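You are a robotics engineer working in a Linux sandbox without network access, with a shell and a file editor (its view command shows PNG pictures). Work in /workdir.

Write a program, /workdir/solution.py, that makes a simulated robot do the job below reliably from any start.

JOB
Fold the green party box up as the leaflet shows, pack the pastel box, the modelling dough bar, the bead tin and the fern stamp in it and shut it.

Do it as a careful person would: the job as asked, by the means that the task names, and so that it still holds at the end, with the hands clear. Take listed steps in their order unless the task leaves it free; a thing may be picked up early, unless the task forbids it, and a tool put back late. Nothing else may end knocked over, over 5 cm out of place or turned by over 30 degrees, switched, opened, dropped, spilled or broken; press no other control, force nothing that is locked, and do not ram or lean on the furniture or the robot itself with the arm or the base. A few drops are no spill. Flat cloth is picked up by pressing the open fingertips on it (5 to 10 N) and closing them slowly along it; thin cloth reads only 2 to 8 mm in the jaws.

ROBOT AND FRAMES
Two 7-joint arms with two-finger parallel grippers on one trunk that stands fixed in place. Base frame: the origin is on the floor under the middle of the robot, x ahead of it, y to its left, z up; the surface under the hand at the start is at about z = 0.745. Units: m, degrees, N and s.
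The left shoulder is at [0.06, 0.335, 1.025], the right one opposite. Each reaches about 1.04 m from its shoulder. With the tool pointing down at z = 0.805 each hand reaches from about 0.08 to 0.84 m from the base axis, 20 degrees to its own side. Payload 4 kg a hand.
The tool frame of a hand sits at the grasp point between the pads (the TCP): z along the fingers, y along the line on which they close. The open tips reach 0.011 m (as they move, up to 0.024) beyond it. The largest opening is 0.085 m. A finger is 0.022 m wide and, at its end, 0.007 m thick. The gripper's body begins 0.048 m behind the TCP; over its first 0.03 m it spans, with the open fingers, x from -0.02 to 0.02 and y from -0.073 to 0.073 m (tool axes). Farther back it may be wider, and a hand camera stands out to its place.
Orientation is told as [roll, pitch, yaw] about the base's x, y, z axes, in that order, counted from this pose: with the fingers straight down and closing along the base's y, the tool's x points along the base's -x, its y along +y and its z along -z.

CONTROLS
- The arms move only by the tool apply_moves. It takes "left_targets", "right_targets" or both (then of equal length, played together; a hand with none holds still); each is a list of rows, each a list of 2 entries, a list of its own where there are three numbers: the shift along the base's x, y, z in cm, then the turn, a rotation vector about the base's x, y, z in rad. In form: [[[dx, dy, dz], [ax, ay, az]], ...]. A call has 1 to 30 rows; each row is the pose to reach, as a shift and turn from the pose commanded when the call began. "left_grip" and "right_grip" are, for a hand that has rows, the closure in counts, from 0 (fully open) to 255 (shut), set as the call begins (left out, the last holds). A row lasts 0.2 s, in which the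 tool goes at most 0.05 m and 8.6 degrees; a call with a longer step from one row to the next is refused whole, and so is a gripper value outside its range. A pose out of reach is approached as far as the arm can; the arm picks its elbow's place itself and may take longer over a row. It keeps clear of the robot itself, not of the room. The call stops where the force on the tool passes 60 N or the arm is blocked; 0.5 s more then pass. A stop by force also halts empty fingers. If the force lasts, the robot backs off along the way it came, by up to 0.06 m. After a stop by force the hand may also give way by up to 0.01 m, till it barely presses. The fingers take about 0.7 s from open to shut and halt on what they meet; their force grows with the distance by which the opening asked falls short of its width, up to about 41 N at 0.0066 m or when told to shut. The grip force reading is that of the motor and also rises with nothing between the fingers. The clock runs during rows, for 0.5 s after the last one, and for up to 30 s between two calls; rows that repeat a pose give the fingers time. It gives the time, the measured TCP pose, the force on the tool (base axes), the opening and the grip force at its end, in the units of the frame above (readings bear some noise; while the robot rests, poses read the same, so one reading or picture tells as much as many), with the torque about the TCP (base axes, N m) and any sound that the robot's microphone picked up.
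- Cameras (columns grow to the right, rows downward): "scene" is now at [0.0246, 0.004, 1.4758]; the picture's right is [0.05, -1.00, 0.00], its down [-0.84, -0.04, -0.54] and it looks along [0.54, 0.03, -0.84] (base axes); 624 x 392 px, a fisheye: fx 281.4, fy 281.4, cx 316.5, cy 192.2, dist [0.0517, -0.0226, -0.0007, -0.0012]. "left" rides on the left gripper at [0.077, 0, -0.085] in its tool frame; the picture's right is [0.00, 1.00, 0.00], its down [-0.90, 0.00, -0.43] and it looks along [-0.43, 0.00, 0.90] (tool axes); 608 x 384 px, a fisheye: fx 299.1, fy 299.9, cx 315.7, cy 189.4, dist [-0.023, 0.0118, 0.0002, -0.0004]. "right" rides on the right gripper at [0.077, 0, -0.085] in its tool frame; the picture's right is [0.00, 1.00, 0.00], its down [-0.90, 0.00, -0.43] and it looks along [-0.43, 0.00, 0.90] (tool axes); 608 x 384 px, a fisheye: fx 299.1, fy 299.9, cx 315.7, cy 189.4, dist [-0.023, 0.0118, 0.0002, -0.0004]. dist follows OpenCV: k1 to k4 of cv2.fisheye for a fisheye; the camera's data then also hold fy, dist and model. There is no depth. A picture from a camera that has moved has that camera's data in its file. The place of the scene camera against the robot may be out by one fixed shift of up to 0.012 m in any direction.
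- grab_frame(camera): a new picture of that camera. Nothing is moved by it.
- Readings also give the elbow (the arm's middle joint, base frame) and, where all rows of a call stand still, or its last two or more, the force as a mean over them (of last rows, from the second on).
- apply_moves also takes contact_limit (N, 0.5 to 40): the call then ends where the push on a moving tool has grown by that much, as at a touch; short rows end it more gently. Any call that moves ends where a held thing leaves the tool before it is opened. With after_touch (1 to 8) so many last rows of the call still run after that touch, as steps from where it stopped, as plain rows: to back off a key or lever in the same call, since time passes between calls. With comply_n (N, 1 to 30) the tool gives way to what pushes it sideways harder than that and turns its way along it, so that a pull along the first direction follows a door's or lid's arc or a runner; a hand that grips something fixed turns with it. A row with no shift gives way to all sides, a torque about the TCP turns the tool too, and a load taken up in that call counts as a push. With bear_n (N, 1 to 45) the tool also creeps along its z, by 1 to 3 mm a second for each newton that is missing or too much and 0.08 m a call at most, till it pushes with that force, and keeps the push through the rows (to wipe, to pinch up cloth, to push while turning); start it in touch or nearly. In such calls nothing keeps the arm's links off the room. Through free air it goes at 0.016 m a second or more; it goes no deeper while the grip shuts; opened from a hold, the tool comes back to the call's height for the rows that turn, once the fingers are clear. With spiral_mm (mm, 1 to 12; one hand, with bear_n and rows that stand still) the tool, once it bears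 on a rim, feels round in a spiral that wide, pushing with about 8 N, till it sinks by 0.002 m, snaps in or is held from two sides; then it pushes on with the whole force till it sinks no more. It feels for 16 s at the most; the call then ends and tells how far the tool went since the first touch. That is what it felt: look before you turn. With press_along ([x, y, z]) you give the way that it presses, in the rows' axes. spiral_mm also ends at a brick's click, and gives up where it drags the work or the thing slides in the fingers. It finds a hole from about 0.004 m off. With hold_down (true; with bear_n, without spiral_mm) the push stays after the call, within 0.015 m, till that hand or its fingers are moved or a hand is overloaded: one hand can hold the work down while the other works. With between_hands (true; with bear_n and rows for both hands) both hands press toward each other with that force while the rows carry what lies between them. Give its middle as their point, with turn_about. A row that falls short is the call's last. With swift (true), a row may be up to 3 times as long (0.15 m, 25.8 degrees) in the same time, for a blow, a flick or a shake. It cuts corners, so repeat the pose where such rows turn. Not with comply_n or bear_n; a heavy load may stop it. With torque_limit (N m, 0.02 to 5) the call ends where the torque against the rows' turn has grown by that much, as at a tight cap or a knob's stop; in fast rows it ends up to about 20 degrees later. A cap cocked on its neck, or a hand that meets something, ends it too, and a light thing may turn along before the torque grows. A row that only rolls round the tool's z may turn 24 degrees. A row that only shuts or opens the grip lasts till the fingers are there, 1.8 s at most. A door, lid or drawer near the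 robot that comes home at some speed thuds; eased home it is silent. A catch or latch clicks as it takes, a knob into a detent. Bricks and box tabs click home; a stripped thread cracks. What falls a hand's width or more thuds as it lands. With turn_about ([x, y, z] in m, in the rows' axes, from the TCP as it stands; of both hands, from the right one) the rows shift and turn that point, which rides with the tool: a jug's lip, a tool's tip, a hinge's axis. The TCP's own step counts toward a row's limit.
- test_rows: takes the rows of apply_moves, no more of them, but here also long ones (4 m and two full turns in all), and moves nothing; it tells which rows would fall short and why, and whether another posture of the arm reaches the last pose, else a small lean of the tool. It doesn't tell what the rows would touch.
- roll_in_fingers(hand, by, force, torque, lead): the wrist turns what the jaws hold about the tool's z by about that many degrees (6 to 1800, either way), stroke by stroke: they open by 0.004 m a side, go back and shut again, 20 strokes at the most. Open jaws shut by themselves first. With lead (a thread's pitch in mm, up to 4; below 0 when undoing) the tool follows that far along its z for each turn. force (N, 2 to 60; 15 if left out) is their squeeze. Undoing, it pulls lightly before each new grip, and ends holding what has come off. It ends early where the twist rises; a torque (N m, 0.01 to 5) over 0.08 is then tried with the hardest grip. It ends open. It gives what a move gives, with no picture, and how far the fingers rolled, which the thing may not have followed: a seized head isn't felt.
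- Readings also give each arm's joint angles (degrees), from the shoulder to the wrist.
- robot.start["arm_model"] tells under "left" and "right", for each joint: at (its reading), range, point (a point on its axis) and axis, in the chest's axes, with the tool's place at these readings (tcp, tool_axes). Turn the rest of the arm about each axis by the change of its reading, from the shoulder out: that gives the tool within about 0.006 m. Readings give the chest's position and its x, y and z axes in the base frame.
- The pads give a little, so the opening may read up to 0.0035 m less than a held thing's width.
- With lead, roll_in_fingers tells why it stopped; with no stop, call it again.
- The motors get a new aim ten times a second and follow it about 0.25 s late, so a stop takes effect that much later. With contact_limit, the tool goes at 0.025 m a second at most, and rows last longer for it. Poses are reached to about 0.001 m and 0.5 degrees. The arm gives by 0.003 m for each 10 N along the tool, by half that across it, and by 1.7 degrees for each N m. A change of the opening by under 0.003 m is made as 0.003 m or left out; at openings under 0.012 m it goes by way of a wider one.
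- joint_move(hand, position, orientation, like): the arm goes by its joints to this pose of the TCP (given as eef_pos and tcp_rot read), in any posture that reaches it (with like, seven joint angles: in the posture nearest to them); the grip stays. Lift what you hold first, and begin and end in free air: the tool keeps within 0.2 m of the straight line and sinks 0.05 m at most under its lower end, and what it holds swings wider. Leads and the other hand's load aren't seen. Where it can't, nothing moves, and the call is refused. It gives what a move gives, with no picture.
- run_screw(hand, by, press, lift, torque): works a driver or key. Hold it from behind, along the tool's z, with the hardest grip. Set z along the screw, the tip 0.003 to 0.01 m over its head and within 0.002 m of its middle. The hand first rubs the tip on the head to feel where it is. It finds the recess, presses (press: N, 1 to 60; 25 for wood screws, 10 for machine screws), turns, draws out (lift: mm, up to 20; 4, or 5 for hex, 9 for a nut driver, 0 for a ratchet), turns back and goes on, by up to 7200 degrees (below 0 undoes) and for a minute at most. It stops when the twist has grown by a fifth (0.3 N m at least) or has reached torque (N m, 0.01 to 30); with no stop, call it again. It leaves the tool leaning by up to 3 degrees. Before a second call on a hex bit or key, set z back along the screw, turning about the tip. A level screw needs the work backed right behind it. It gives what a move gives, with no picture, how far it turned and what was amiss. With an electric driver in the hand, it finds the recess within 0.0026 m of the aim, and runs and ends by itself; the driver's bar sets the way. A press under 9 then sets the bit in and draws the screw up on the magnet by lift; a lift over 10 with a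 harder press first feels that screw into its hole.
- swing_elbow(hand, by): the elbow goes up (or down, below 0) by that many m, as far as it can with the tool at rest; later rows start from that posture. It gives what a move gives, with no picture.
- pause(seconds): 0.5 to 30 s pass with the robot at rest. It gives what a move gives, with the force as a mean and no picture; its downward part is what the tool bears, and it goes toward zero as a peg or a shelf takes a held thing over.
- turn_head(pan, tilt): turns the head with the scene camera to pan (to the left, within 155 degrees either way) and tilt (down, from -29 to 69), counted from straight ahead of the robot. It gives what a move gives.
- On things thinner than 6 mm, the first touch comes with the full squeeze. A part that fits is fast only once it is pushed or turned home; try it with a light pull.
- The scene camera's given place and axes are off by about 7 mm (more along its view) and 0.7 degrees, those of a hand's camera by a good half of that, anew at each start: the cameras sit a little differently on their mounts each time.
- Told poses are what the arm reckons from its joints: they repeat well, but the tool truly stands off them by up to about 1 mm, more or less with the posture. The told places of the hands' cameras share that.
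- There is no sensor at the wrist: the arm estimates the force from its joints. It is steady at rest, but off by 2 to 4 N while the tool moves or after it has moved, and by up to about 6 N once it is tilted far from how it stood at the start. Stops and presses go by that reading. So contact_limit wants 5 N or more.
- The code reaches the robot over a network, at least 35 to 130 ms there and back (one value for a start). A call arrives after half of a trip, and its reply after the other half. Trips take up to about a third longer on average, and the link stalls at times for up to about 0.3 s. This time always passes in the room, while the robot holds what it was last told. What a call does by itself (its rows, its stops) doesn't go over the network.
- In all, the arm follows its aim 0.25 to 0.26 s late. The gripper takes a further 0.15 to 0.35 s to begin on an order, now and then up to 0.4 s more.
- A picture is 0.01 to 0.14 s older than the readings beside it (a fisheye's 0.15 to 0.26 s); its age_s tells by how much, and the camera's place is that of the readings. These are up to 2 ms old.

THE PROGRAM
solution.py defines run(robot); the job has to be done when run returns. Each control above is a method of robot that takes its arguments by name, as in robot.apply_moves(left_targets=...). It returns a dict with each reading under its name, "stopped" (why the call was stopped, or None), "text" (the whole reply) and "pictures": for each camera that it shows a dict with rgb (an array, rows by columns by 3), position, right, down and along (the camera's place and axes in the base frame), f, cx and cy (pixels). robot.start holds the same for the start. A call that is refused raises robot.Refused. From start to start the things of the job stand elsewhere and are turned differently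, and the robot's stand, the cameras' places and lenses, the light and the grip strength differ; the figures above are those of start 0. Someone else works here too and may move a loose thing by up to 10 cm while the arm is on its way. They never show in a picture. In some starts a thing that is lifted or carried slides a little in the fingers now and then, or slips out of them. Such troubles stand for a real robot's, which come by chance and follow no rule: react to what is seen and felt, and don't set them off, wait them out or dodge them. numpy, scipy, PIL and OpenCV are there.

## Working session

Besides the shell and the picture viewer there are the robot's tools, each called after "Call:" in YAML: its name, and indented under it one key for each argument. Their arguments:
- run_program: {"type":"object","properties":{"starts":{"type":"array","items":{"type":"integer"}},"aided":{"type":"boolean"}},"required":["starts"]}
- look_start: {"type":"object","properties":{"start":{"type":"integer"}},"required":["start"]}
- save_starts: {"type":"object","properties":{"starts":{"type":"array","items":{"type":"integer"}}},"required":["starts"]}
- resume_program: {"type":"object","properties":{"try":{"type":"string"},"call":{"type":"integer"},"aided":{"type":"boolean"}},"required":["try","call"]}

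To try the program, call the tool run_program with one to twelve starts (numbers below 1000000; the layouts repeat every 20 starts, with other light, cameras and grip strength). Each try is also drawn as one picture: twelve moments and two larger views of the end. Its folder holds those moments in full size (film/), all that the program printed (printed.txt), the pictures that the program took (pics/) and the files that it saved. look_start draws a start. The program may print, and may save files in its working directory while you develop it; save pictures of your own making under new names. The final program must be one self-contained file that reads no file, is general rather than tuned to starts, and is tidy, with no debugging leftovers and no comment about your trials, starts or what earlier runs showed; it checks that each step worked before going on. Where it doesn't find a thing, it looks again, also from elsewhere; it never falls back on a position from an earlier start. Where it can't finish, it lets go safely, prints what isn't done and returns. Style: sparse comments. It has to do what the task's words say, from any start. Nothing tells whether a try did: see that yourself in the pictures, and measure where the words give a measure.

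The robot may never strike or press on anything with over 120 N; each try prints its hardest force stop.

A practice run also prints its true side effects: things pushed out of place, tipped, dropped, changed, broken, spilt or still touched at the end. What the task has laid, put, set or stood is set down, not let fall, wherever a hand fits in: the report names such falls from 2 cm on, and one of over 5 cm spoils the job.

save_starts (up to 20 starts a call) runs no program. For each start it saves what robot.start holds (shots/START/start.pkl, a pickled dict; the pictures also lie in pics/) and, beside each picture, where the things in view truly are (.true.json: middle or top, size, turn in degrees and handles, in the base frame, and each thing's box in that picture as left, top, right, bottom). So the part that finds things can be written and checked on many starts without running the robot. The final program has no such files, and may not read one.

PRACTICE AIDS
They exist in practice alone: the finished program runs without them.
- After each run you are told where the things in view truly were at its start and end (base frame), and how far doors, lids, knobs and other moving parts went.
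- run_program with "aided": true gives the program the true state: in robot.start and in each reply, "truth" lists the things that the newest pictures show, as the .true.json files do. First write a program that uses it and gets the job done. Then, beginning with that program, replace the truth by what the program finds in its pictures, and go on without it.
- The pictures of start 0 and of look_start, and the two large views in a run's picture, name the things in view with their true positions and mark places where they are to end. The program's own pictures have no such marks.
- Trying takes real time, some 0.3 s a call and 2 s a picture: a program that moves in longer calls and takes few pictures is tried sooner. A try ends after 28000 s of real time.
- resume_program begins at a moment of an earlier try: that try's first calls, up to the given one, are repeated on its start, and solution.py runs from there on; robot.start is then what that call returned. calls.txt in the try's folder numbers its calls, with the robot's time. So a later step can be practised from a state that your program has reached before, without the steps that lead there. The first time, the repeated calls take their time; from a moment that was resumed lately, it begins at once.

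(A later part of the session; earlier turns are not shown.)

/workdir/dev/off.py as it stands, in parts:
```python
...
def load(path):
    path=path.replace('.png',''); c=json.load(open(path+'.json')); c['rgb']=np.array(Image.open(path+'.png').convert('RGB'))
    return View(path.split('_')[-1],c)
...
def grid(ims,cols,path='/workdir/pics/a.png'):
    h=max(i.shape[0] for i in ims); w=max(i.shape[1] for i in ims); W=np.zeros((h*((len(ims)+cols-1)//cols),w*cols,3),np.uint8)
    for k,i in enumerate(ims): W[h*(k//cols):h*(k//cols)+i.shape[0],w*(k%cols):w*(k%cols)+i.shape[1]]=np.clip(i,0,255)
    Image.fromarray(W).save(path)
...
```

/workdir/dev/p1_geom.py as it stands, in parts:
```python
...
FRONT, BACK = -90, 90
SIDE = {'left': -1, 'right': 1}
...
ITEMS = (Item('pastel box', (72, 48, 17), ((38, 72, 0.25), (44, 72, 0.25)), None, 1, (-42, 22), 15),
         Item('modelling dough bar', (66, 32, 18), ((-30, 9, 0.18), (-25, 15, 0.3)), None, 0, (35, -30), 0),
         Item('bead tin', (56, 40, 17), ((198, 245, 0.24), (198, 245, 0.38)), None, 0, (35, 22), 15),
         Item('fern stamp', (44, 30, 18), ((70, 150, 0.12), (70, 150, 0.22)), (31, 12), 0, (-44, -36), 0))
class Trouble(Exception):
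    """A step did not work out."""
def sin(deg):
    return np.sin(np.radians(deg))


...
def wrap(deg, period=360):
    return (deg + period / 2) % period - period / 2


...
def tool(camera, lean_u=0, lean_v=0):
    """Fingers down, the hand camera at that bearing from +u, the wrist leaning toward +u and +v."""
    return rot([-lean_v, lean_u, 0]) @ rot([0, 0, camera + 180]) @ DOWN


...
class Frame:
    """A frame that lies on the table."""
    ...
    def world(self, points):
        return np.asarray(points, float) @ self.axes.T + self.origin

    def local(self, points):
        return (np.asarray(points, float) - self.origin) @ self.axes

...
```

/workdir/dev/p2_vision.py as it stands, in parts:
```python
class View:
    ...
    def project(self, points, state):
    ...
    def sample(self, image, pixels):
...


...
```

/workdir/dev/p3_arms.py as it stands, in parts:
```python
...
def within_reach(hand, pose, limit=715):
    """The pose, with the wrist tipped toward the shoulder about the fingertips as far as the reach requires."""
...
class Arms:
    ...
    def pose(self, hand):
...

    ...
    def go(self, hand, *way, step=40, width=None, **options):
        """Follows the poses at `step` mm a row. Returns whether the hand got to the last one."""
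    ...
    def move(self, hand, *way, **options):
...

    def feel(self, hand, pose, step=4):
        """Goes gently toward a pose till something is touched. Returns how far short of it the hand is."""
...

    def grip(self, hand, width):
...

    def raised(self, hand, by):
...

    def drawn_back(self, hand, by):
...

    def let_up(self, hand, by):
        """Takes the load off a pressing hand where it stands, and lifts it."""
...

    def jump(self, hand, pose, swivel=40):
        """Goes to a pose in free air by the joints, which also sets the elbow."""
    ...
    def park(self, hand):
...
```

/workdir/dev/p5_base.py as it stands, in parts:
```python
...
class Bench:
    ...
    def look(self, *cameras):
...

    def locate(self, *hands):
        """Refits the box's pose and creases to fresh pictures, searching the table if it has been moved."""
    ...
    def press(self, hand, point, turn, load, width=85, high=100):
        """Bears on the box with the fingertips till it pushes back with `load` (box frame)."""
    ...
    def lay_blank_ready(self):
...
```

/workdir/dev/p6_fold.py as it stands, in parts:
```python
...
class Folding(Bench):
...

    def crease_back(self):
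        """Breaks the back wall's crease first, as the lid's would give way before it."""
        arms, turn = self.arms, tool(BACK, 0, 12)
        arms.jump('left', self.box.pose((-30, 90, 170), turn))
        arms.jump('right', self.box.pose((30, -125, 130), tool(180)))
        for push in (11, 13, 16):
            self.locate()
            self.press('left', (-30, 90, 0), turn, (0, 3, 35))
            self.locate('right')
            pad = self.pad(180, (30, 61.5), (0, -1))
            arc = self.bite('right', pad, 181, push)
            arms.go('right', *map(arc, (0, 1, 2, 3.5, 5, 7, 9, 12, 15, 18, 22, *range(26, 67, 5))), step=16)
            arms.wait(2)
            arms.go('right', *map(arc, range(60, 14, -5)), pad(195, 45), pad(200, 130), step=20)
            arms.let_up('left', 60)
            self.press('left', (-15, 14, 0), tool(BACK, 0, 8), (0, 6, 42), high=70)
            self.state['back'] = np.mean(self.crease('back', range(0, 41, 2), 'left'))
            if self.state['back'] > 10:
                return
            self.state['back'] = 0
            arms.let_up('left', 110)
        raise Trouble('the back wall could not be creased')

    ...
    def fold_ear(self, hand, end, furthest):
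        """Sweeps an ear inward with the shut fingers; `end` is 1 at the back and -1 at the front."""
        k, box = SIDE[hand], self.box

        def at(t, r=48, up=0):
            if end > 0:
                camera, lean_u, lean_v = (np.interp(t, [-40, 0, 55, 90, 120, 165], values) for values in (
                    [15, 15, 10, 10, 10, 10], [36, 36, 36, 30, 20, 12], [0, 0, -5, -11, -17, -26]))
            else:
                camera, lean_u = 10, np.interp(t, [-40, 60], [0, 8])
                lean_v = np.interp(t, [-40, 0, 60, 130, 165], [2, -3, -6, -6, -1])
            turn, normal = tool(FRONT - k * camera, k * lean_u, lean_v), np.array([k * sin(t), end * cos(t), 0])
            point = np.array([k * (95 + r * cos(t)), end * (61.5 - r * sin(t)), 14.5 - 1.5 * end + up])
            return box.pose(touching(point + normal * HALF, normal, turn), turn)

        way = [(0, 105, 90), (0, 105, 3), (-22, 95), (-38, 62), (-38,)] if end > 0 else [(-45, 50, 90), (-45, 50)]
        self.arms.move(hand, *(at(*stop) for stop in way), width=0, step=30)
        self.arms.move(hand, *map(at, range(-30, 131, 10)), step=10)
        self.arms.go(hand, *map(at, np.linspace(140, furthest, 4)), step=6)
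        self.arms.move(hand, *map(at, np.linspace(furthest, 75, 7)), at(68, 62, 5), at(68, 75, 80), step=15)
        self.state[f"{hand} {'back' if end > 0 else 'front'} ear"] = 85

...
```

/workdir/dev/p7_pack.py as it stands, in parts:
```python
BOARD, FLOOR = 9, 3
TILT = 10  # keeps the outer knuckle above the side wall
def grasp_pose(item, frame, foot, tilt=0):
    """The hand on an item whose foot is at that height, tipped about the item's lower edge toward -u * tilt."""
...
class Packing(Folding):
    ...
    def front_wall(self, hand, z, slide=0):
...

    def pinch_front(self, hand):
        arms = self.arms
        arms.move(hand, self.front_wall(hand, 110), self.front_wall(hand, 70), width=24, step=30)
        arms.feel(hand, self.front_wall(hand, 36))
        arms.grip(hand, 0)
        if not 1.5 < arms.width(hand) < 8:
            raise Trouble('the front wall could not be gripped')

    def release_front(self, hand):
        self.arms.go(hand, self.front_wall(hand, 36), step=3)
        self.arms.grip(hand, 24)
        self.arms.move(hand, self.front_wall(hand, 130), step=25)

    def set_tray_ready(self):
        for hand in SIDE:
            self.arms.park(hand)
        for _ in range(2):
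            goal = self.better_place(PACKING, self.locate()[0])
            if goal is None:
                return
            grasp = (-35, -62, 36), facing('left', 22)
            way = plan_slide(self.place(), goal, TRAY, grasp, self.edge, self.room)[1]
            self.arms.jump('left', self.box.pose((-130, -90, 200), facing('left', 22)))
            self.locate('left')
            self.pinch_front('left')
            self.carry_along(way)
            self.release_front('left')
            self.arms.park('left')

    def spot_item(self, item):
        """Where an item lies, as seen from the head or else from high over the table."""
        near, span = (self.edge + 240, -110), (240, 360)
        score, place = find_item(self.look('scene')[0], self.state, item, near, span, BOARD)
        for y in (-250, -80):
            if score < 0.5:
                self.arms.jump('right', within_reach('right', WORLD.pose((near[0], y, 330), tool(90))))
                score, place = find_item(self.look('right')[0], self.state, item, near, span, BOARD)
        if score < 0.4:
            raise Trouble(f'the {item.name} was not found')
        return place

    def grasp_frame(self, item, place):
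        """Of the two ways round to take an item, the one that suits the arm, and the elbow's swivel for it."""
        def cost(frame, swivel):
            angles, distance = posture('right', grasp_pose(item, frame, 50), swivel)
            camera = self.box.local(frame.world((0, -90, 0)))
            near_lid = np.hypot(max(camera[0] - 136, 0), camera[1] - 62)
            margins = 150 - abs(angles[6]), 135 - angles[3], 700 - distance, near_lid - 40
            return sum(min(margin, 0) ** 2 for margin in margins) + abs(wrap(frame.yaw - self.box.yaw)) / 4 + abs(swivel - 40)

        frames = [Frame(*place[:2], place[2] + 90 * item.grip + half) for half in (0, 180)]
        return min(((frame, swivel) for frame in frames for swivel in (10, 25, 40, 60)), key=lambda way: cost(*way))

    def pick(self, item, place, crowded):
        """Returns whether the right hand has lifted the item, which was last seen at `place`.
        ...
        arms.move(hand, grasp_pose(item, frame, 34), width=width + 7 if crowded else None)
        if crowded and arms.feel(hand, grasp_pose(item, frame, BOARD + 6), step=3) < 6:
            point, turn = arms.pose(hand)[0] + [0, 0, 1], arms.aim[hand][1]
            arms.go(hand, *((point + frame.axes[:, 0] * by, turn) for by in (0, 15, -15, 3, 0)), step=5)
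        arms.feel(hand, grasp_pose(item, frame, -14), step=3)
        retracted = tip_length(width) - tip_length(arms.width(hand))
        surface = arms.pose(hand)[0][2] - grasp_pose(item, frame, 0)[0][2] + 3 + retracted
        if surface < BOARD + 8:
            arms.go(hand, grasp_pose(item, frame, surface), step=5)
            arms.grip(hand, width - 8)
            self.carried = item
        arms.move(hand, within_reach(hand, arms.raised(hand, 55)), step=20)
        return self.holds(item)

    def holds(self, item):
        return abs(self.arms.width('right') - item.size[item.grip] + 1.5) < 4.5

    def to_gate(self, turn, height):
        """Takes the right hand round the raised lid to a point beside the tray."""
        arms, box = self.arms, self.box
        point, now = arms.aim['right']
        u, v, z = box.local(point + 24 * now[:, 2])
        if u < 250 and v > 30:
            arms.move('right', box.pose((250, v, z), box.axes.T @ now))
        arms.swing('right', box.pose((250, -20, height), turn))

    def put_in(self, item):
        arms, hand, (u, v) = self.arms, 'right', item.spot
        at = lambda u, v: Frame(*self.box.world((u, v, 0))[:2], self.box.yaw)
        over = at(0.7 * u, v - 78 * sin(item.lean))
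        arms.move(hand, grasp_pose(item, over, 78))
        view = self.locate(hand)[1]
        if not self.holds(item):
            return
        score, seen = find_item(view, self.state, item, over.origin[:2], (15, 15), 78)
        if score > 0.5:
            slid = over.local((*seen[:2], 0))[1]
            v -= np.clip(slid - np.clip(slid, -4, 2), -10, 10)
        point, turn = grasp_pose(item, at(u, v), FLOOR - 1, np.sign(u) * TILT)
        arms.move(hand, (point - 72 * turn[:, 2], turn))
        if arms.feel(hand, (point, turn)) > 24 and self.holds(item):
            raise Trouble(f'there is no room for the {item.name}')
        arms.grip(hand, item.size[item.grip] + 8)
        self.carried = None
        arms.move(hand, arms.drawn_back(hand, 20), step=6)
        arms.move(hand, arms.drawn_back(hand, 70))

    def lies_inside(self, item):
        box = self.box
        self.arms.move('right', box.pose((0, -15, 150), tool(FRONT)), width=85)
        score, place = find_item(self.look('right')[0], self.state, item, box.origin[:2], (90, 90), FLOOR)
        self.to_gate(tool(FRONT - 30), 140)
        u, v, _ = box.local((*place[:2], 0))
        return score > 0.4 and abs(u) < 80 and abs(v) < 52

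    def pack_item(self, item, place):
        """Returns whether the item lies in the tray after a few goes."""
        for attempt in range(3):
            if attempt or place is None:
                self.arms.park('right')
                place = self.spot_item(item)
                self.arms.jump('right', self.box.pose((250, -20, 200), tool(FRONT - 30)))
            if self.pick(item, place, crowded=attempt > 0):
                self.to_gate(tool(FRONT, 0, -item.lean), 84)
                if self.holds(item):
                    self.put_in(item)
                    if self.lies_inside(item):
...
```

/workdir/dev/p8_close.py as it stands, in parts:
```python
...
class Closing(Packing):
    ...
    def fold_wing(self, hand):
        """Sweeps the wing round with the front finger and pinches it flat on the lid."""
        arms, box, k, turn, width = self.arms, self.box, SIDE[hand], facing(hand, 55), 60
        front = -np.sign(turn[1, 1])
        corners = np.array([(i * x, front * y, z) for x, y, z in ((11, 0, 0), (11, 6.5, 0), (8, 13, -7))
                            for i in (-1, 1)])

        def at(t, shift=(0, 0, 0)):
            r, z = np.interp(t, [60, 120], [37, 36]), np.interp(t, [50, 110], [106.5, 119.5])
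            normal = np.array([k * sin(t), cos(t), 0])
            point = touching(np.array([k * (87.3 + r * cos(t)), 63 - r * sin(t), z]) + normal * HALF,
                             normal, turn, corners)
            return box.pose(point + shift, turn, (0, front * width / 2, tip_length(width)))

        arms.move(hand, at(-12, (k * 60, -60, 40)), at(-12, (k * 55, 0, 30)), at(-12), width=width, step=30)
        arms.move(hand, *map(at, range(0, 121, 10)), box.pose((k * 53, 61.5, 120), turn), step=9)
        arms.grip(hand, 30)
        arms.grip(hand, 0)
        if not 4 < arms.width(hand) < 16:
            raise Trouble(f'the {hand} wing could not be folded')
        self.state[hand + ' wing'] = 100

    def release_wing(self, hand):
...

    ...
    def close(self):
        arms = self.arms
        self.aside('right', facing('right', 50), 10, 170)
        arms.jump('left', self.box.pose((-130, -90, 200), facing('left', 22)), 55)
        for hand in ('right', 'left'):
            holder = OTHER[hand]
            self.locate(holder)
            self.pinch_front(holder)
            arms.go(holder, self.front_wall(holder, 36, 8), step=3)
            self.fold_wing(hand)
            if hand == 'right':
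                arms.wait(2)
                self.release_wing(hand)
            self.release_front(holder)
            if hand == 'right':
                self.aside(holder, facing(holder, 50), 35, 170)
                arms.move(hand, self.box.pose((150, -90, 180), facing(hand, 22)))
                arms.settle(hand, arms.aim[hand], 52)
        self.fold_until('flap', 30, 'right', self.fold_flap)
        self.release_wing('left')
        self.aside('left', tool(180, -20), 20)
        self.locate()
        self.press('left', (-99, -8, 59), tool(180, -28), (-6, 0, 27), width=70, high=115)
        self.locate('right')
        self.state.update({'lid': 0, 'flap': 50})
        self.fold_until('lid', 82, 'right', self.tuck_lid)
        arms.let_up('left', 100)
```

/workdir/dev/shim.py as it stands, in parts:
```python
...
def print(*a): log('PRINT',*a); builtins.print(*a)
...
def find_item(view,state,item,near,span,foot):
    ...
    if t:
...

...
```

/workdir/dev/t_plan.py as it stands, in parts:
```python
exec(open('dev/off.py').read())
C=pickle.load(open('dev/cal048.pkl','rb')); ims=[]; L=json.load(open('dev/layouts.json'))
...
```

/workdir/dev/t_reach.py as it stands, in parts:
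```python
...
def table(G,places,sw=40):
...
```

```bash
cd /workdir; ./S 067 | grep -v "held thing" | cut -c1-250
```

```text
== 067_start11
 plan [ 397. 295.5 -100. ] -> None edge 222.0 margins [17.6 35.9 20.4]
77 crease_back>press L (-16 14 3) F(3 2 44) w86 d(2,2,-0.3)
262 R (34 0 39) F(5 -2 -2) w0 d(2,-0,0.3) B=88 F=88 li=93 lt=87 sw61 n609 q[38, 70, -66, 68, 76, 69, 68] !!FAIL
 plan [396.6 295.3 -99. ] -> [430. 172. -90.] edge 222.0 margins [ 60. 145. 70.3]
 plan [430.9 172. -89.9] -> None edge 222.0 margins [ 60. 145.7 70. ]
PRINT The box is folded, packed and shut.
scans B:16..20(20) F:20..26(21) F:50..110(88) B:86..106(88) L:0..0(1) lbe:58..110(82) lfe:2..110(82) rbe:62..110(83) rfe:2..110(82) lw:32..36(None) rw:32..36(None) T:38..110(50) L:86..110(91)
locates 174:0.78(-0,1,-0.9) 278:0.77(-0,1,-0.2) 468:0.93(3,-1,0.1)
end L=91 T=88 lw=104 rw=98
== 067_start12
 plan [412.4 293.5 1.1] -> [ 410. 260. -100.] edge 230.0 margins [20. 40.9 32.1]
 plan [410.2 260.3 -99.1] -> None edge 230.0 margins [17.6 41.4 30.1]
 plan [410.9 258.7 -98.6] -> [430. 212. -90.] edge 230.0 margins [ 21.6 137. 36.8]
 plan [429.8 212.7 -90.2] -> None edge 230.0 margins [ 21.6 136.4 36.2]
426 ITEM pastel right 0.76 [430.2 237.1 172. ] true box[-28.9 1.8 86. ] tilt0 err(4 -2 -8)
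PRINT The box is folded, packed and shut.
scans B:18..26(21) F:18..24(20) F:62..110(90) B:86..106(89) L:0..0(1) lbe:50..110(82) lfe:2..110(83) rbe:58..110(83) rfe:2..110(82) lw:32..36(None) rw:32..36(None) T:38..110(50) L:34..110(91)
locates 562:0.97(3,-0,0.5)
end L=91 T=89 lw=104 rw=98
== 067_start15
 plan [ 408.4 113. -150.7] -> [ 410. 196. -100.] edge 222.0 margins [20. 48.9 25.4]
 plan [ 411.3 195.3 -102.9] -> None edge 222.0 margins [21.6 48.5 33.6]
 plan [ 413. 194.4 -102.2] -> None edge 222.0 margins [217.3 108.3 51.2]
PRINT The box is folded, packed and shut.
scans B:18..24(20) F:20..26(21) F:58..110(91) B:86..106(88) L:0..0(1) lbe:58..110(83) lfe:6..110(82) rbe:62..110(82) rfe:6..110(83) lw:32..40(None) rw:32..36(None) T:34..110(51) L:86..110(91)
locates
end L=91 T=89 lw=104 rw=98
== 067_start16
 plan [ 521.4 260.5 -127.8] -> [510. 204. -75.] edge 374.0 margins [36. 10.2 14. ]
 plan [510. 202.2 -75.6] -> None edge 374.0 margins [32. 9.7 13.4]
 plan [509. 202. -74.] -> [455. 172. -90.] edge 374.0 margins [75.2 18. 57.1]
 plan [455. 171.6 -89.5] -> None edge 374.0 margins [74.4 17.1 57.8]
PRINT The box is folded, packed and shut.
scans B:16..24(22) F:22..26(24) F:58..110(91) B:86..110(88) L:-5..0(1) lbe:50..110(82) lfe:6..110(83) rbe:58..110(83) rfe:2..110(83) lw:32..36(None) rw:32..40(None) T:42..110(51) L:86..110(91)
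locates
end L=91 T=88 lw=104 rw=98
== 067_start3
 plan [ 486.1 320.1 -170.6] -> [450. 212. -90.] edge 270.0 margins [20. 46. 43.2]
 plan [453.1 210.9 -90.4] -> None edge 270.0 margins [14.4 48.8 47.2]
 plan [453.7 213.8 -89.2] -> [430. 172. -90.] edge 270.0 margins [37.6 97. 70.3]
 plan [429.5 172.1 -90.1] -> None edge 270.0 margins [37.6 96.4 70.5]
471 ITEM bead right 0.62 [429. 144. 86.] true box[26. 3.7 84. ] tilt0 err(2 -5 -4)
PRINT The box is folded, packed and shut.
scans B:14..16(17) F:20..26(21) F:58..110(91) B:86..106(88) L:-5..0(1) lbe:38..110(85) lfe:6..110(84) rbe:54..110(83) rfe:2..110(83) lw:32..36(None) rw:32..36(None) T:38..110(51) L:86..110(91)
locates 329:0.89(-1,3,-0.7)
end L=91 T=89 lt=95 lw=104 rw=98
== 067_start4
 plan [411.2 332.1 -67.6] -> [ 430. 292. -105.] edge 278.0 margins [11.2 9.7 7.1]
 plan [ 429.9 291.4 -104.8] -> None edge 278.0 margins [11.2 9.8 7.7]
 plan [ 432.4 291.6 -104.1] -> [ 380. 188. -100.] edge 282.0 margins [16.8 18.6 53.1]
 plan [ 381.7 190.1 -100. ] -> None edge 282.0 margins [11.2 20.3 55.1]
409 ITEM pastel right 0.74 [389.7 221.3 -2. ] true box[-27.7 2.6 86. ] tilt0 err(-4 -0 9)
PRINT The box is folded, packed and shut.
scans B:18..22(22) F:16..22(20) F:70..110(88) B:86..110(88) L:0..0(1) lbe:50..110(83) lfe:2..110(82) rbe:54..110(84) rfe:2..110(82) lw:32..40(None) rw:32..36(None) T:34..78(51) L:78..110(91)
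locates 211:0.79(-0,1,-0.4)
end L=91 T=89 li=85 lw=104 rw=99
== 067_start8
 plan [526.3 238.2 -97.1] -> [515. 236. -90.] edge 374.0 margins [12. 7. 8.6]
 plan [515.5 237.9 -89.6] -> None edge 370.0 margins [12.8 11.6 6.9]
 plan [513.1 241.9 -88.4] -> [450. 172. -90.] edge 370.0 margins [21.6 17. 59.8]
 plan [450.4 170.3 -90. ] -> None edge 370.0 margins [20.8 17.3 61. ]
457 ITEM dough right 0.80 [418.3 143.5 88. ] true box[ 23. -32. 86.] tilt0 err(4 0 -2)
PRINT The box is folded, packed and shut.
scans B:18..24(22) F:22..26(22) F:62..110(90) B:86..110(88) L:-5..0(1) lbe:50..110(82) lfe:6..110(83) rbe:54..110(82) rfe:2..110(82) lw:32..36(None) rw:32..36(None) T:42..110(50) L:86..110(91)
locates 306:0.90(-3,1,-0.5) 431:0.96(-0,-3,-0.1)
end L=91 T=88 lw=104 rw=98
```

View /workdir/runs/067_start4/film.png

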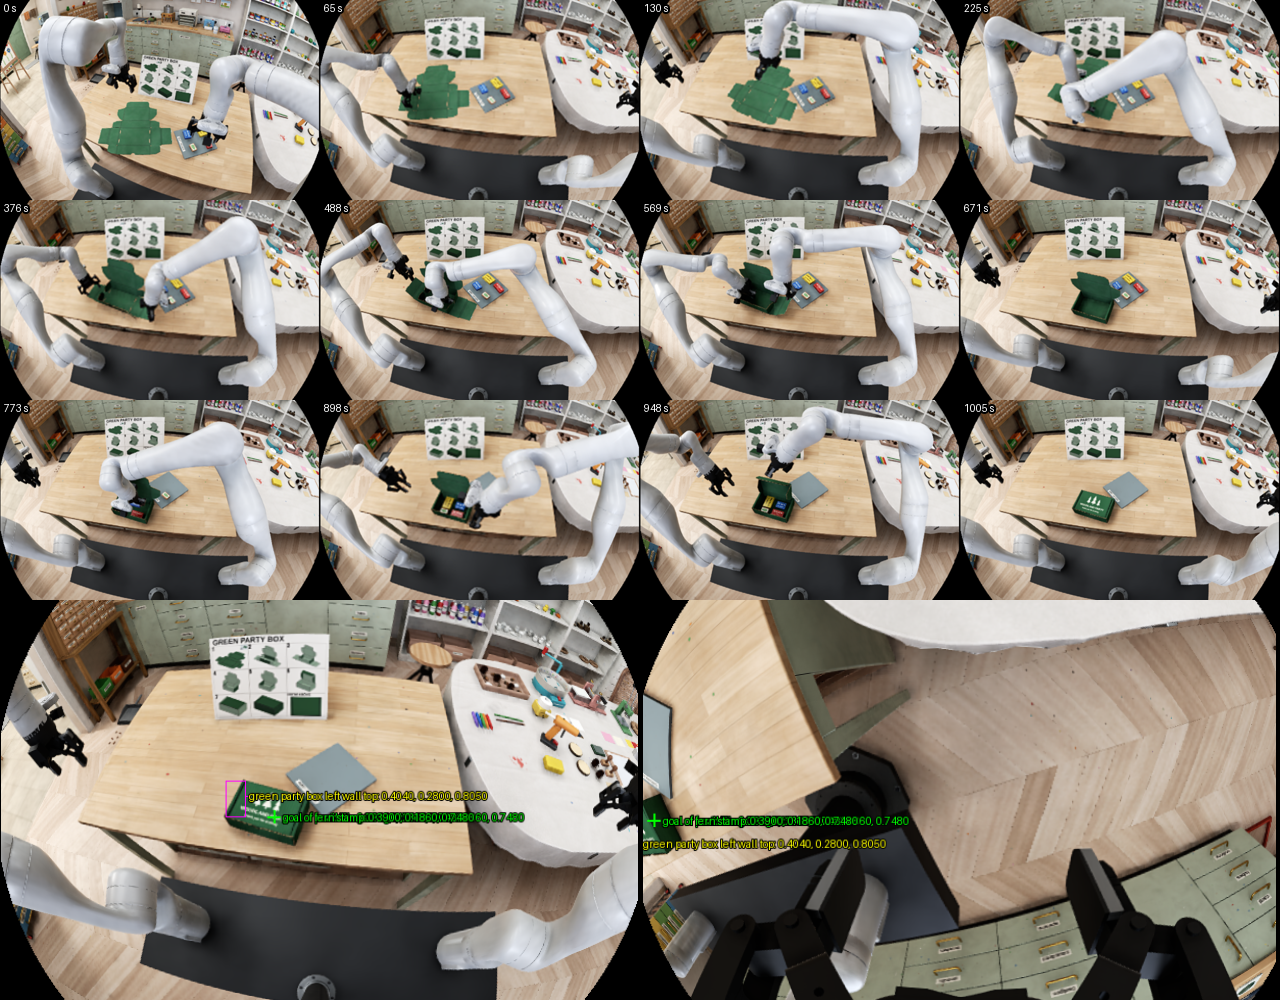

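```bash
cd /workdir; grep "ITEM" runs/067_start4/log.txt | cut -c1-130 | head -8; python3 - <<'E'
exec(open('dev/off.py').read())
S=pickle.load(open('runs/067_start4/states.pkl','rb')); st=S[max(S)]
fs=sorted(glob.glob('runs/067_start4/pics/*scene.png')); print(len(fs),[f.split('/')[-1][:3] for f in fs])
X,Y=np.meshgrid(np.arange(700,300,-2),np.arange(250,-200,-2),indexing='ij'); P=np.stack([X,Y,0*X+9],-1).astype(float)
ims=[]
sel=[fs[i] for i in (2,6,8,10,12,14,18,22,26,28,29,30,31,32,33,34,35,36,-4,-1)]
for f in sel:
    v=load(f); im=v.sample(v.rgb,v.project(P,st)).clip(0,255).astype(np.uint8).copy()
    F=Frame(513,-18,-144); c=F.world([(95,105,0),(-95,105,0),(-95,-105,0),(95,-105,0)])
    cv2.polylines(im,[np.int32(np.c_[(250-c[:,1])/2,(700-c[:,0])/2])],True,(255,0,255)); cv2.putText(im,f.split('/')[-1][:3],(2,14),0,.5,(255,0,0)); ims.append(im)
grid(ims,5)
E
```

```text
386  ITEM pastel scene 0.80 [612.  15.  48.] true box[135.  253.7  17. ] tilt0 err(-3 4 1)
388  ITEM dough scene 0.87 [549.5 -50.5  40. ] true box[211.  203.1  18. ] tilt0 err(-3 4 -1)
390  ITEM bead scene 0.85 [550.5  79.5  42. ] true box[ 81.8 181.3  17. ] tilt0 err(-2 4 3)
392  ITEM fern scene 0.89 [483.  20.  46.] true box[152.4 126.7  18. ] tilt0 err(-2 3 -4)
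398  ITEM pastel right 0.94 [609.5  12.5  48. ] true box[135.  253.7  17. ] tilt0 err(0 2 1)
409  ITEM pastel right 0.74 [389.7 221.3  -2. ] true box[-27.7   2.6  86. ] tilt0 err(-4 -0 9)
417  ITEM pastel right 0.94 [411.2 226.6 170. ] true box[-41.1  21.6  11. ] tilt0 err(0 1 0)
422  ITEM dough right 0.95 [545. -53.  42.] true box[212.1 201.9  18. ] tilt0 err(0 0 1)
49 ['000', '011', '013', '034', '039', '048', '051', '061', '064', '067', '075', '077', '103', '111', '133', '136', '148', '151', '164', '179', '193', '196', '201', '209', '216', '234', '242', '249', '273', '286', '336', '350', '396', '400', '413', '415', '417', '419', '421', '437', '462', '486', '514', '531', '555', '572', '580', '587', '598']
```

View /workdir/pics/a.png

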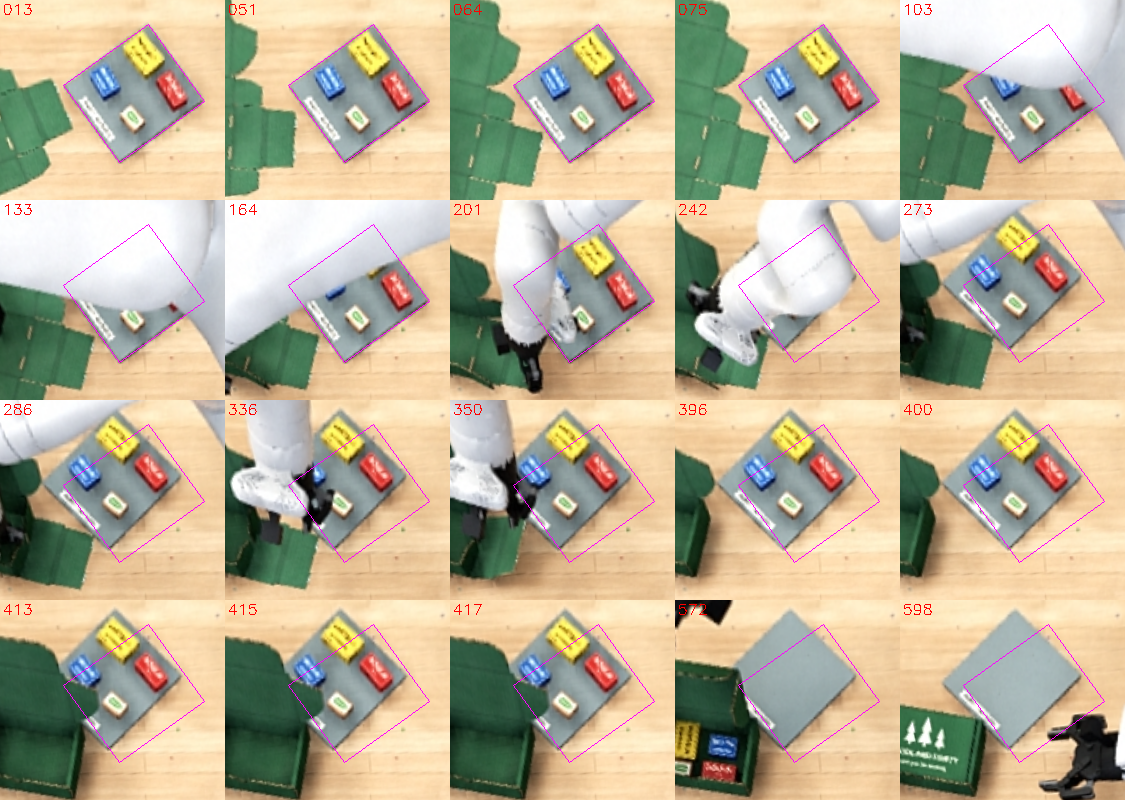

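```bash
cd /workdir; grep "fold_ear " runs/067_start4/log.txt | grep " R " | cut -c1-120 | head -4; python3 - <<'E'
def sub(f,a,b):
    s=open(f).read(); assert s.count(a)==1,(f,a,s.count(a)); open(f,'w').write(s.replace(a,b))
sub('dev/p6_fold.py','[(0, 105, 90), (0, 105, 3), (-22, 95), (-38, 62), (-38,)]','[(0, 105, 90), (0, 105, 24), (-22, 95, 22), (-38, 62, 7), (-38,)]')
sub('dev/p6_fold.py','''        way = [(0, 105, 90), (0, 105, 24), (-22, 95, 22), (-38, 62, 7), (-38,)] if end > 0 else [(-45, 50, 90), (-45, 50)]
''','''        round_the_tip = [(0, 105, 90), (0, 105, 24), (-22, 95, 22), (-38, 62, 7), (-38,)]
        way = round_the_tip if end > 0 else [(-45, 50, 90), (-45, 50)]
''')
sub('dev/p6_fold.py','''        arms.jump('left', self.box.pose((-30, 90, 170), turn))
        arms.jump('right', self.box.pose((30, -125, 130), tool(180)))
        for push in (11, 13, 16):
            self.locate()
            self.press('left', (-30, 90, 0), turn, (0, 3, 35))
            self.locate('right')
''','''        for push in (11, 13, 16):
            self.hold_back_wall()
''')
sub('dev/p6_fold.py','''    def crease_back(self):
        """Breaks the back wall's crease first, as the lid's would give way before it."""
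        arms, turn = self.arms, tool(BACK, 0, 12)
''','''    def hold_back_wall(self):
        arms, turn = self.arms, tool(BACK, 0, 12)
        for _ in range(3):
            expected = self.place()
            arms.jump('left', self.box.pose((-30, 90, 170), turn))
            arms.jump('right', self.box.pose((30, -125, 130), tool(180)))
            self.press('left', (-30, 90, 0), turn, (0, 3, 35))
            self.locate('right')
            if np.abs(self.place() - expected).max() < 9:
                return
            arms.let_up('left', 110)
            for hand in SIDE:
                arms.park(hand)
            self.lay_blank_ready()
        raise Trouble('the blank does not stay in its place')

    def crease_back(self):
        """Breaks the back wall's crease first, as the lid's would give way before it."""
        arms = self.arms
''')
sub('dev/p6_fold.py','''            self.state['back'] = 0
            arms.let_up('left', 110)
''','''            self.locate()
            self.state['back'] = 0
            arms.let_up('left', 110)
''')

s=open('dev/p7_pack.py').read()
a=s.index("    def pinch_front"); b=s.index("    def release_front")
s=s[:a]+'''    def pinch_front(self, hand):
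        arms = self.arms
        for _ in range(3):
            self.locate(hand)
            arms.move(hand, self.front_wall(hand, 110), self.front_wall(hand, 70), width=24, step=30)
            if arms.feel(hand, self.front_wall(hand, 36)) < 15:
                arms.grip(hand, 0)
                if 1.5 < arms.width(hand) < 8:
                    return
            arms.grip(hand, 24)
            arms.move(hand, self.front_wall(hand, 150), step=25)
        raise Trouble('the front wall could not be gripped')

'''+s[b:]
s=s.replace('''            self.locate('left')
            self.pinch_front('left')
''','''            self.pinch_front('left')
''')
a=s.index("        if score < 0.4:\n            raise Trouble(f'the {item.name} was not found')"); b=s.index("    def grasp_frame")
s=s[:a]+'''        return place if score > 0.4 else None

'''+s[b:]
s=s.replace('''"""Where an item lies, as seen from the head or else from high over the table."""''','''"""Where an item lies, as seen from the head or else from high over the table; None if it is not seen."""''')
s=s.replace('''            arms.go(hand, grasp_pose(item, frame, surface), step=5)
            arms.grip(hand, width - 8)
            self.carried = item
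        arms.move(hand, within_reach(hand, arms.raised(hand, 55)), step=20)
        return self.holds(item)
''','''            arms.go(hand, grasp_pose(item, frame, surface), step=5)
            self.take(item)
        arms.move(hand, within_reach(hand, arms.raised(hand, 55)), step=20)
        if self.holds(item):
            self.to_gate(tool(FRONT, 0, -item.lean), 84)
        return self.holds(item)

    def pick_inside(self, item, place):
        """Returns whether the right hand has lifted an item that has slipped into the tray."""
        arms, hand, width = self.arms, 'right', item.size[item.grip]
        twist = wrap(place[2] + 90 * item.grip - self.box.yaw, 180)
        frame = Frame(*place[:2], self.box.yaw + twist)
        u, v, _ = self.box.local(frame.origin)
        if abs(twist) > 35 or v > 5 + 2 * item.lean:
            return False
        tilt = np.sign(u) * np.clip(abs(u) + width / 2 - 56, 0, TILT)
        point, turn = grasp_pose(item, frame, FLOOR, tilt)
        arms.move(hand, (point - 80 * turn[:, 2], turn), width=width + 10)
        if arms.feel(hand, (point, turn)) < 9:
            self.take(item)
        arms.move(hand, (point - 80 * turn[:, 2], turn), step=20)
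        return self.holds(item)

    def take(self, item):
        arms, opening = self.arms, self.arms.width('right')
        arms.grip('right', item.size[item.grip] - 8)
        self.carried = item
        if not self.holds(item):
            arms.grip('right', min(opening, 85))
''')
s=s.replace('''        return abs(self.arms.width('right') - item.size[item.grip] + 1.5) < 4.5
''','''        return abs(self.arms.width('right') - item.size[item.grip] + 1.5) < 4.5
''')
a=s.index("    def put_in")
s=s[:a]+'''    def put_in(self, item):
        """Returns whether the item was set down in the tray: at its spot, or failing that in the middle."""
        arms, hand = self.arms, 'right'
        at = lambda u, v: Frame(*self.box.world((u, v, 0))[:2], self.box.yaw)
        for u, v in (item.spot, (0, 0)):
            over = at(0.7 * u, v - 78 * sin(item.lean))
            arms.move(hand, grasp_pose(item, over, 78))
            view = self.locate(hand)[1]
            score, seen = find_item(view, self.state, item, over.origin[:2], (15, 15), 78)
            if score > 0.5:
                slid = over.local((*seen[:2], 0))[1]
                v -= np.clip(slid - np.clip(slid, -4, 2), -10, 10)
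            point, turn = grasp_pose(item, at(u, v), FLOOR - 1, np.sign(u) * TILT)
            above = point - 72 * turn[:, 2], turn
            arms.move(hand, above)
            if not self.holds(item):
                return False
            short, held = arms.feel(hand, (point, turn)), self.holds(item)
            if short < 24 or not held:
                arms.grip(hand, item.size[item.grip] + 8)
                self.carried = None
                arms.move(hand, arms.drawn_back(hand, 20), step=6)
                arms.move(hand, arms.drawn_back(hand, 70))
                return held
            arms.move(hand, above, step=20)
        raise Trouble(f'there is no room for the {item.name}')

    def in_tray(self, place):
        u, v, _ = self.box.local((*place[:2], 0))
        return abs(u) < 85 and abs(v) < 56

    def spot_inside(self, item):
        """Where an item lies in the tray; None if it is not seen there."""
        box = self.box
        self.arms.move('right', box.pose((0, -15, 150), tool(FRONT)), width=85)
        score, place = find_item(self.look('right')[0], self.state, item, box.origin[:2], (90, 90), FLOOR)
        self.to_gate(tool(FRONT - 30), 140)
        return place if score > 0.4 and self.in_tray(place) else None

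    def spot_items(self, *items):
        self.arms.park('right')
        self.locate()
        places = [self.spot_item(item) for item in items]
        self.arms.jump('right', self.box.pose((250, -20, 200), tool(FRONT - 30)))
        return places

    def pack_item(self, item, place):
        """Returns whether the item lies in the tray after a few goes."""
        set_down = False
        for attempt in range(4):
            if place is None:
                place, = self.spot_items(item)
            if place is None:
                return set_down
            inside = self.in_tray(place)
            lifted = self.pick_inside(item, place) if inside else self.pick(item, place, crowded=attempt > 0)
            set_down = lifted and self.put_in(item)
            place = self.spot_inside(item) if inside or lifted else None
            if place is not None and (set_down or inside and not lifted):
                break
        return place is not None

    def pack(self):
        self.set_tray_ready()
        waiting = [item for item, place in zip(ITEMS, self.spot_items(*ITEMS)) if not self.pack_item(item, place)]
        waiting = [item.name for item in waiting if not self.pack_item(item, None)]
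        if waiting:
            raise Trouble('could not pack the ' + ' and the '.join(waiting))
'''
open('dev/p7_pack.py','w').write(s)
sub('dev/p8_close.py','''        arms.move(hand, at(-12, (k * 60, -60, 40)), at(-12, (k * 55, 0, 30)), at(-12), width=width, step=30)
        arms.move(hand, *map(at, range(0, 121, 10)), box.pose((k * 53, 61.5, 120), turn), step=9)
        arms.grip(hand, 30)
        arms.grip(hand, 0)
        if not 4 < arms.width(hand) < 16:
            raise Trouble(f'the {hand} wing could not be folded')
        self.state[hand + ' wing'] = 100
''','''        for _ in range(2):
            arms.move(hand, at(-12, (k * 60, -60, 40)), at(-12, (k * 55, 0, 30)), at(-12), width=width, step=30)
            arms.move(hand, *map(at, range(0, 121, 10)), box.pose((k * 53, 61.5, 120), turn), step=9)
            arms.grip(hand, 30)
            arms.grip(hand, 0)
            if 4 < arms.width(hand) < 16:
                self.state[hand + ' wing'] = 100
                return
            self.release_wing(hand)
        raise Trouble(f'the {hand} wing could not be folded')
''')
sub('dev/p8_close.py','''            self.locate(holder)
            self.pinch_front(holder)
''','''            self.pinch_front(holder)
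''')
E
grep -E "fold_wing>grip.* w[0-9]{1,2} " runs/067_start*/log.txt | grep -v "w3[0-9]" | cut -c1-120 | awk '{print $3,$10,$12,$13}' | tr '\n' ';'; grep -n "pack_item>pick \|ITEM\|put_in" runs/067_start3/log.txt | cut -c1-110 | head -40
```

```text
212 fold_ears>fold_ear R (116 114 14) F(1 3 3) w0 d(0,-0,-0.4)   
214 fold_ears>fold_ear R (74 16 13) F(0 1 1) w0 d(0,-0,-0.5) B=83 rbe=125  
215 fold_ears>fold_ear R (52 37 13) F(-0 2 2) w0 d(-0,1,-0.5) B=77 rbe=161  
216 fold_ears>fold_ear R (135 -3 93) F(-0 2 -1) w0 d(-0,1,-0.4) rbe=84  
R w8 L=0 rw=172;L w8 L=0 lw=172;R w8 L=0 rw=172;L w8 L=0 lw=172;R w8 L=0 rw=172;L w8 L=0 lw=172;R w8 L=0 rw=172;L w8 L=0 lw=172;R w8 L=0 rw=172;L w8 L=0 lw=172;R w8 L=0 rw=172;L w8 L=0 lw=172;R w8 L=0 rw=172;L w8 L=0 lw=172;311:403  ITEM pastel scene 0.71 [ 497.5 -183.5  114. ] true box[357.   64.9  17. ] tilt0 err(-2 3 -1)
312:405  ITEM dough scene 0.85 [ 461. -102.  110.] true box[274.1  28.8  18. ] tilt0 err(-0 3 2)
313:407  ITEM bead scene 0.80 [ 583.5 -151.   108. ] true box[324.9 152.8  17. ] tilt0 err(-2 1 1)
314:409  ITEM fern scene 0.83 [549. -64. 120.] true box[239.  117.8  18. ] tilt0 err(-3 2 2)
316:412 pack_item>pick R (355 68 129) F(-2 -2 -0) w69 d(1,-0,-0.3)   
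318:415  ITEM pastel right 0.93 [ 494.  -184.5  114. ] true box[357.   64.9  17. ] tilt0 err(-0 -0 -1)
319:416 pack_item>pick R (355 65 45) F(-2 -1 0) w69 d(1,-0,-0.4)   
320:417 pack_item>pick R (356 64 13) F(-1 -1 4) w60 d(1,-0,-0.4)    touch
321:418 pack_item>pick R (356 65 18) F(-1 -1 -0) w69 d(1,-0,-0.4)   
323:420 pack_item>pick R (357 65 68) F(-3 -0 -1) w48 d(1,-0,-0.4)   
325:422 pack_item>put_in R (-29 1 82) F(-4 -1 -1) w48 d(1,-0,-0.4)   
327:425  ITEM pastel right 0.77 [428.8 198.  174. ] true box[-29.    0.6  85. ] tilt0 err(3 -2 -6)
328:426 pack_item>put_in R (-28 4 78) F(-3 -0 -3) w48 d(1,-1,-0.3)   
329:427 pack_item>put_in R (-40 22 12) F(-1 -1 3) w48 d(1,-1,-0.4)   
330:428 pack_item>put_in>grip R (-40 21 14) F(-2 -1 -0) w57 d(1,-1,-0.4)   
331:429 pack_item>put_in R (-37 16 30) F(-3 -1 1) w57 d(1,-1,-0.4)   
332:430 pack_item>put_in R (-25 -2 97) F(-3 -1 -0) w57 d(1,-1,-0.3)   
334:433  ITEM pastel right 0.94 [450.3 212.    0. ] true box[-40.   21.6  11. ] tilt0 err(-0 -2 0)
336:435 pack_item>pick R (274 31 127) F(-2 -1 1) w85 d(1,-1,-0.3)   
338:438  ITEM dough right 0.96 [ 458.5 -102.   108. ] true box[274.   28.1  18. ] tilt0 err(-0 0 0)
339:439 pack_item>pick R (274 29 41) F(-2 -2 0) w85 d(1,-1,-0.3)   
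340:440 pack_item>pick R (272 28 10) F(-2 -2 4) w81 d(1,-1,-0.3)    touch
341:441 pack_item>pick R (276 28 16) F(-2 -1 1) w83 d(1,-1,-0.3)   
343:443 pack_item>pick R (276 29 66) F(-3 -2 -1) w66 d(1,-1,-0.3)   
345:445 pack_item>put_in R (26 -30 79) F(-2 0 -1) w66 d(1,-1,-0.3)   
347:448  ITEM dough right 0.81 [398.8 144.6  88. ] true box[ 26.1 -28.6  86. ] tilt0 err(1 -2 -1)
348:449 pack_item>put_in R (23 -29 79) F(-3 0 -1) w66 d(1,-1,-0.4)   
349:450 pack_item>put_in R (36 -29 11) F(-2 -2 5) w66 d(1,-1,-0.4)   
350:451 pack_item>put_in>grip R (35 -29 14) F(-4 -1 1) w75 d(1,-1,-0.4)   
351:452 pack_item>put_in R (32 -29 32) F(-2 -1 0) w75 d(1,-1,-0.4)   
352:453 pack_item>put_in R (20 -30 101) F(-2 -1 -0) w75 d(1,-1,-0.3)   
354:456  ITEM dough right 0.86 [400.7 137.   90. ] true box[ 35.1 -28.6  12. ] tilt0 err(-0 -0 0)
356:458 pack_item>pick R (325 155 126) F(-3 -2 -1) w76 d(1,-1,-0.3)   
358:461  ITEM bead right 0.95 [ 581.  -153.5  108. ] true box[324.8 152.8  17. ] tilt0 err(1 -1 1)
359:462 pack_item>pick R (327 151 43) F(-2 -1 -0) w76 d(1,-1,-0.3)   
360:463 pack_item>pick R (327 150 13) F(-4 -2 0) w76 d(1,-1,-0.3)    touch
361:464 pack_item>pick R (327 150 21) F(-4 -1 0) w76 d(1,-1,-0.3)   
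363:466 pack_item>pick R (326 152 71) F(-3 -1 -1) w56 d(1,-1,-0.3)   
365:468 pack_item>put_in R (25 2 83) F(-3 -1 -0) w56 d(1,-1,-0.3)   
367:471  ITEM bead right 0.62 [429. 144.  86.] true box[26.   3.7 84. ] tilt0 err(2 -5 -4)
```

```bash
cd /workdir && ls && ls dev && wc -l dev/p[0-9]_*.py dev/shim.py && cat B
```

```text
B
L
LL
R
S
V
dev
pics
runs
shots
solution.py
start0
_resume.py
base0.py
cal048.pkl
cam.py
geo.py
grip.py
iksim.py
kin.py
lab.py
lab2.py
layouts.json
layouts.py
off.py
ortho.npy
ortho.py
p1_geom.py
p2_vision.py
p3_arms.py
p4_plan.py
p5_base.py
p6_fold.py
p7_pack.py
p8_close.py
p9_run.py
shim.py
steps.py
steps_prefold.py
steps_v1.py
t_cal.py
t_items.py
t_outline.py
t_plan.py
t_reach.py
t_search.py
t_wrists.py
tops.py
x.py
x_survey.py
  122 dev/p1_geom.py
  245 dev/p2_vision.py
  150 dev/p3_arms.py
   64 dev/p4_plan.py
  172 dev/p5_base.py
  273 dev/p6_fold.py
  213 dev/p7_pack.py
  107 dev/p8_close.py
   35 dev/p9_run.py
  105 dev/shim.py
 1486 total
#!/bin/bash
# ./B [extra.py] builds a logging version; ./B final builds the clean one
cd /workdir
if [ "$1" = final ]; then cat dev/p[0-9]_*.py > solution.py; else cat dev/p[0-9]_*.py dev/shim.py $1 > solution.py; fi
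python3 -c "import ast;ast.parse(open('solution.py').read())" && wc -l solution.py
```

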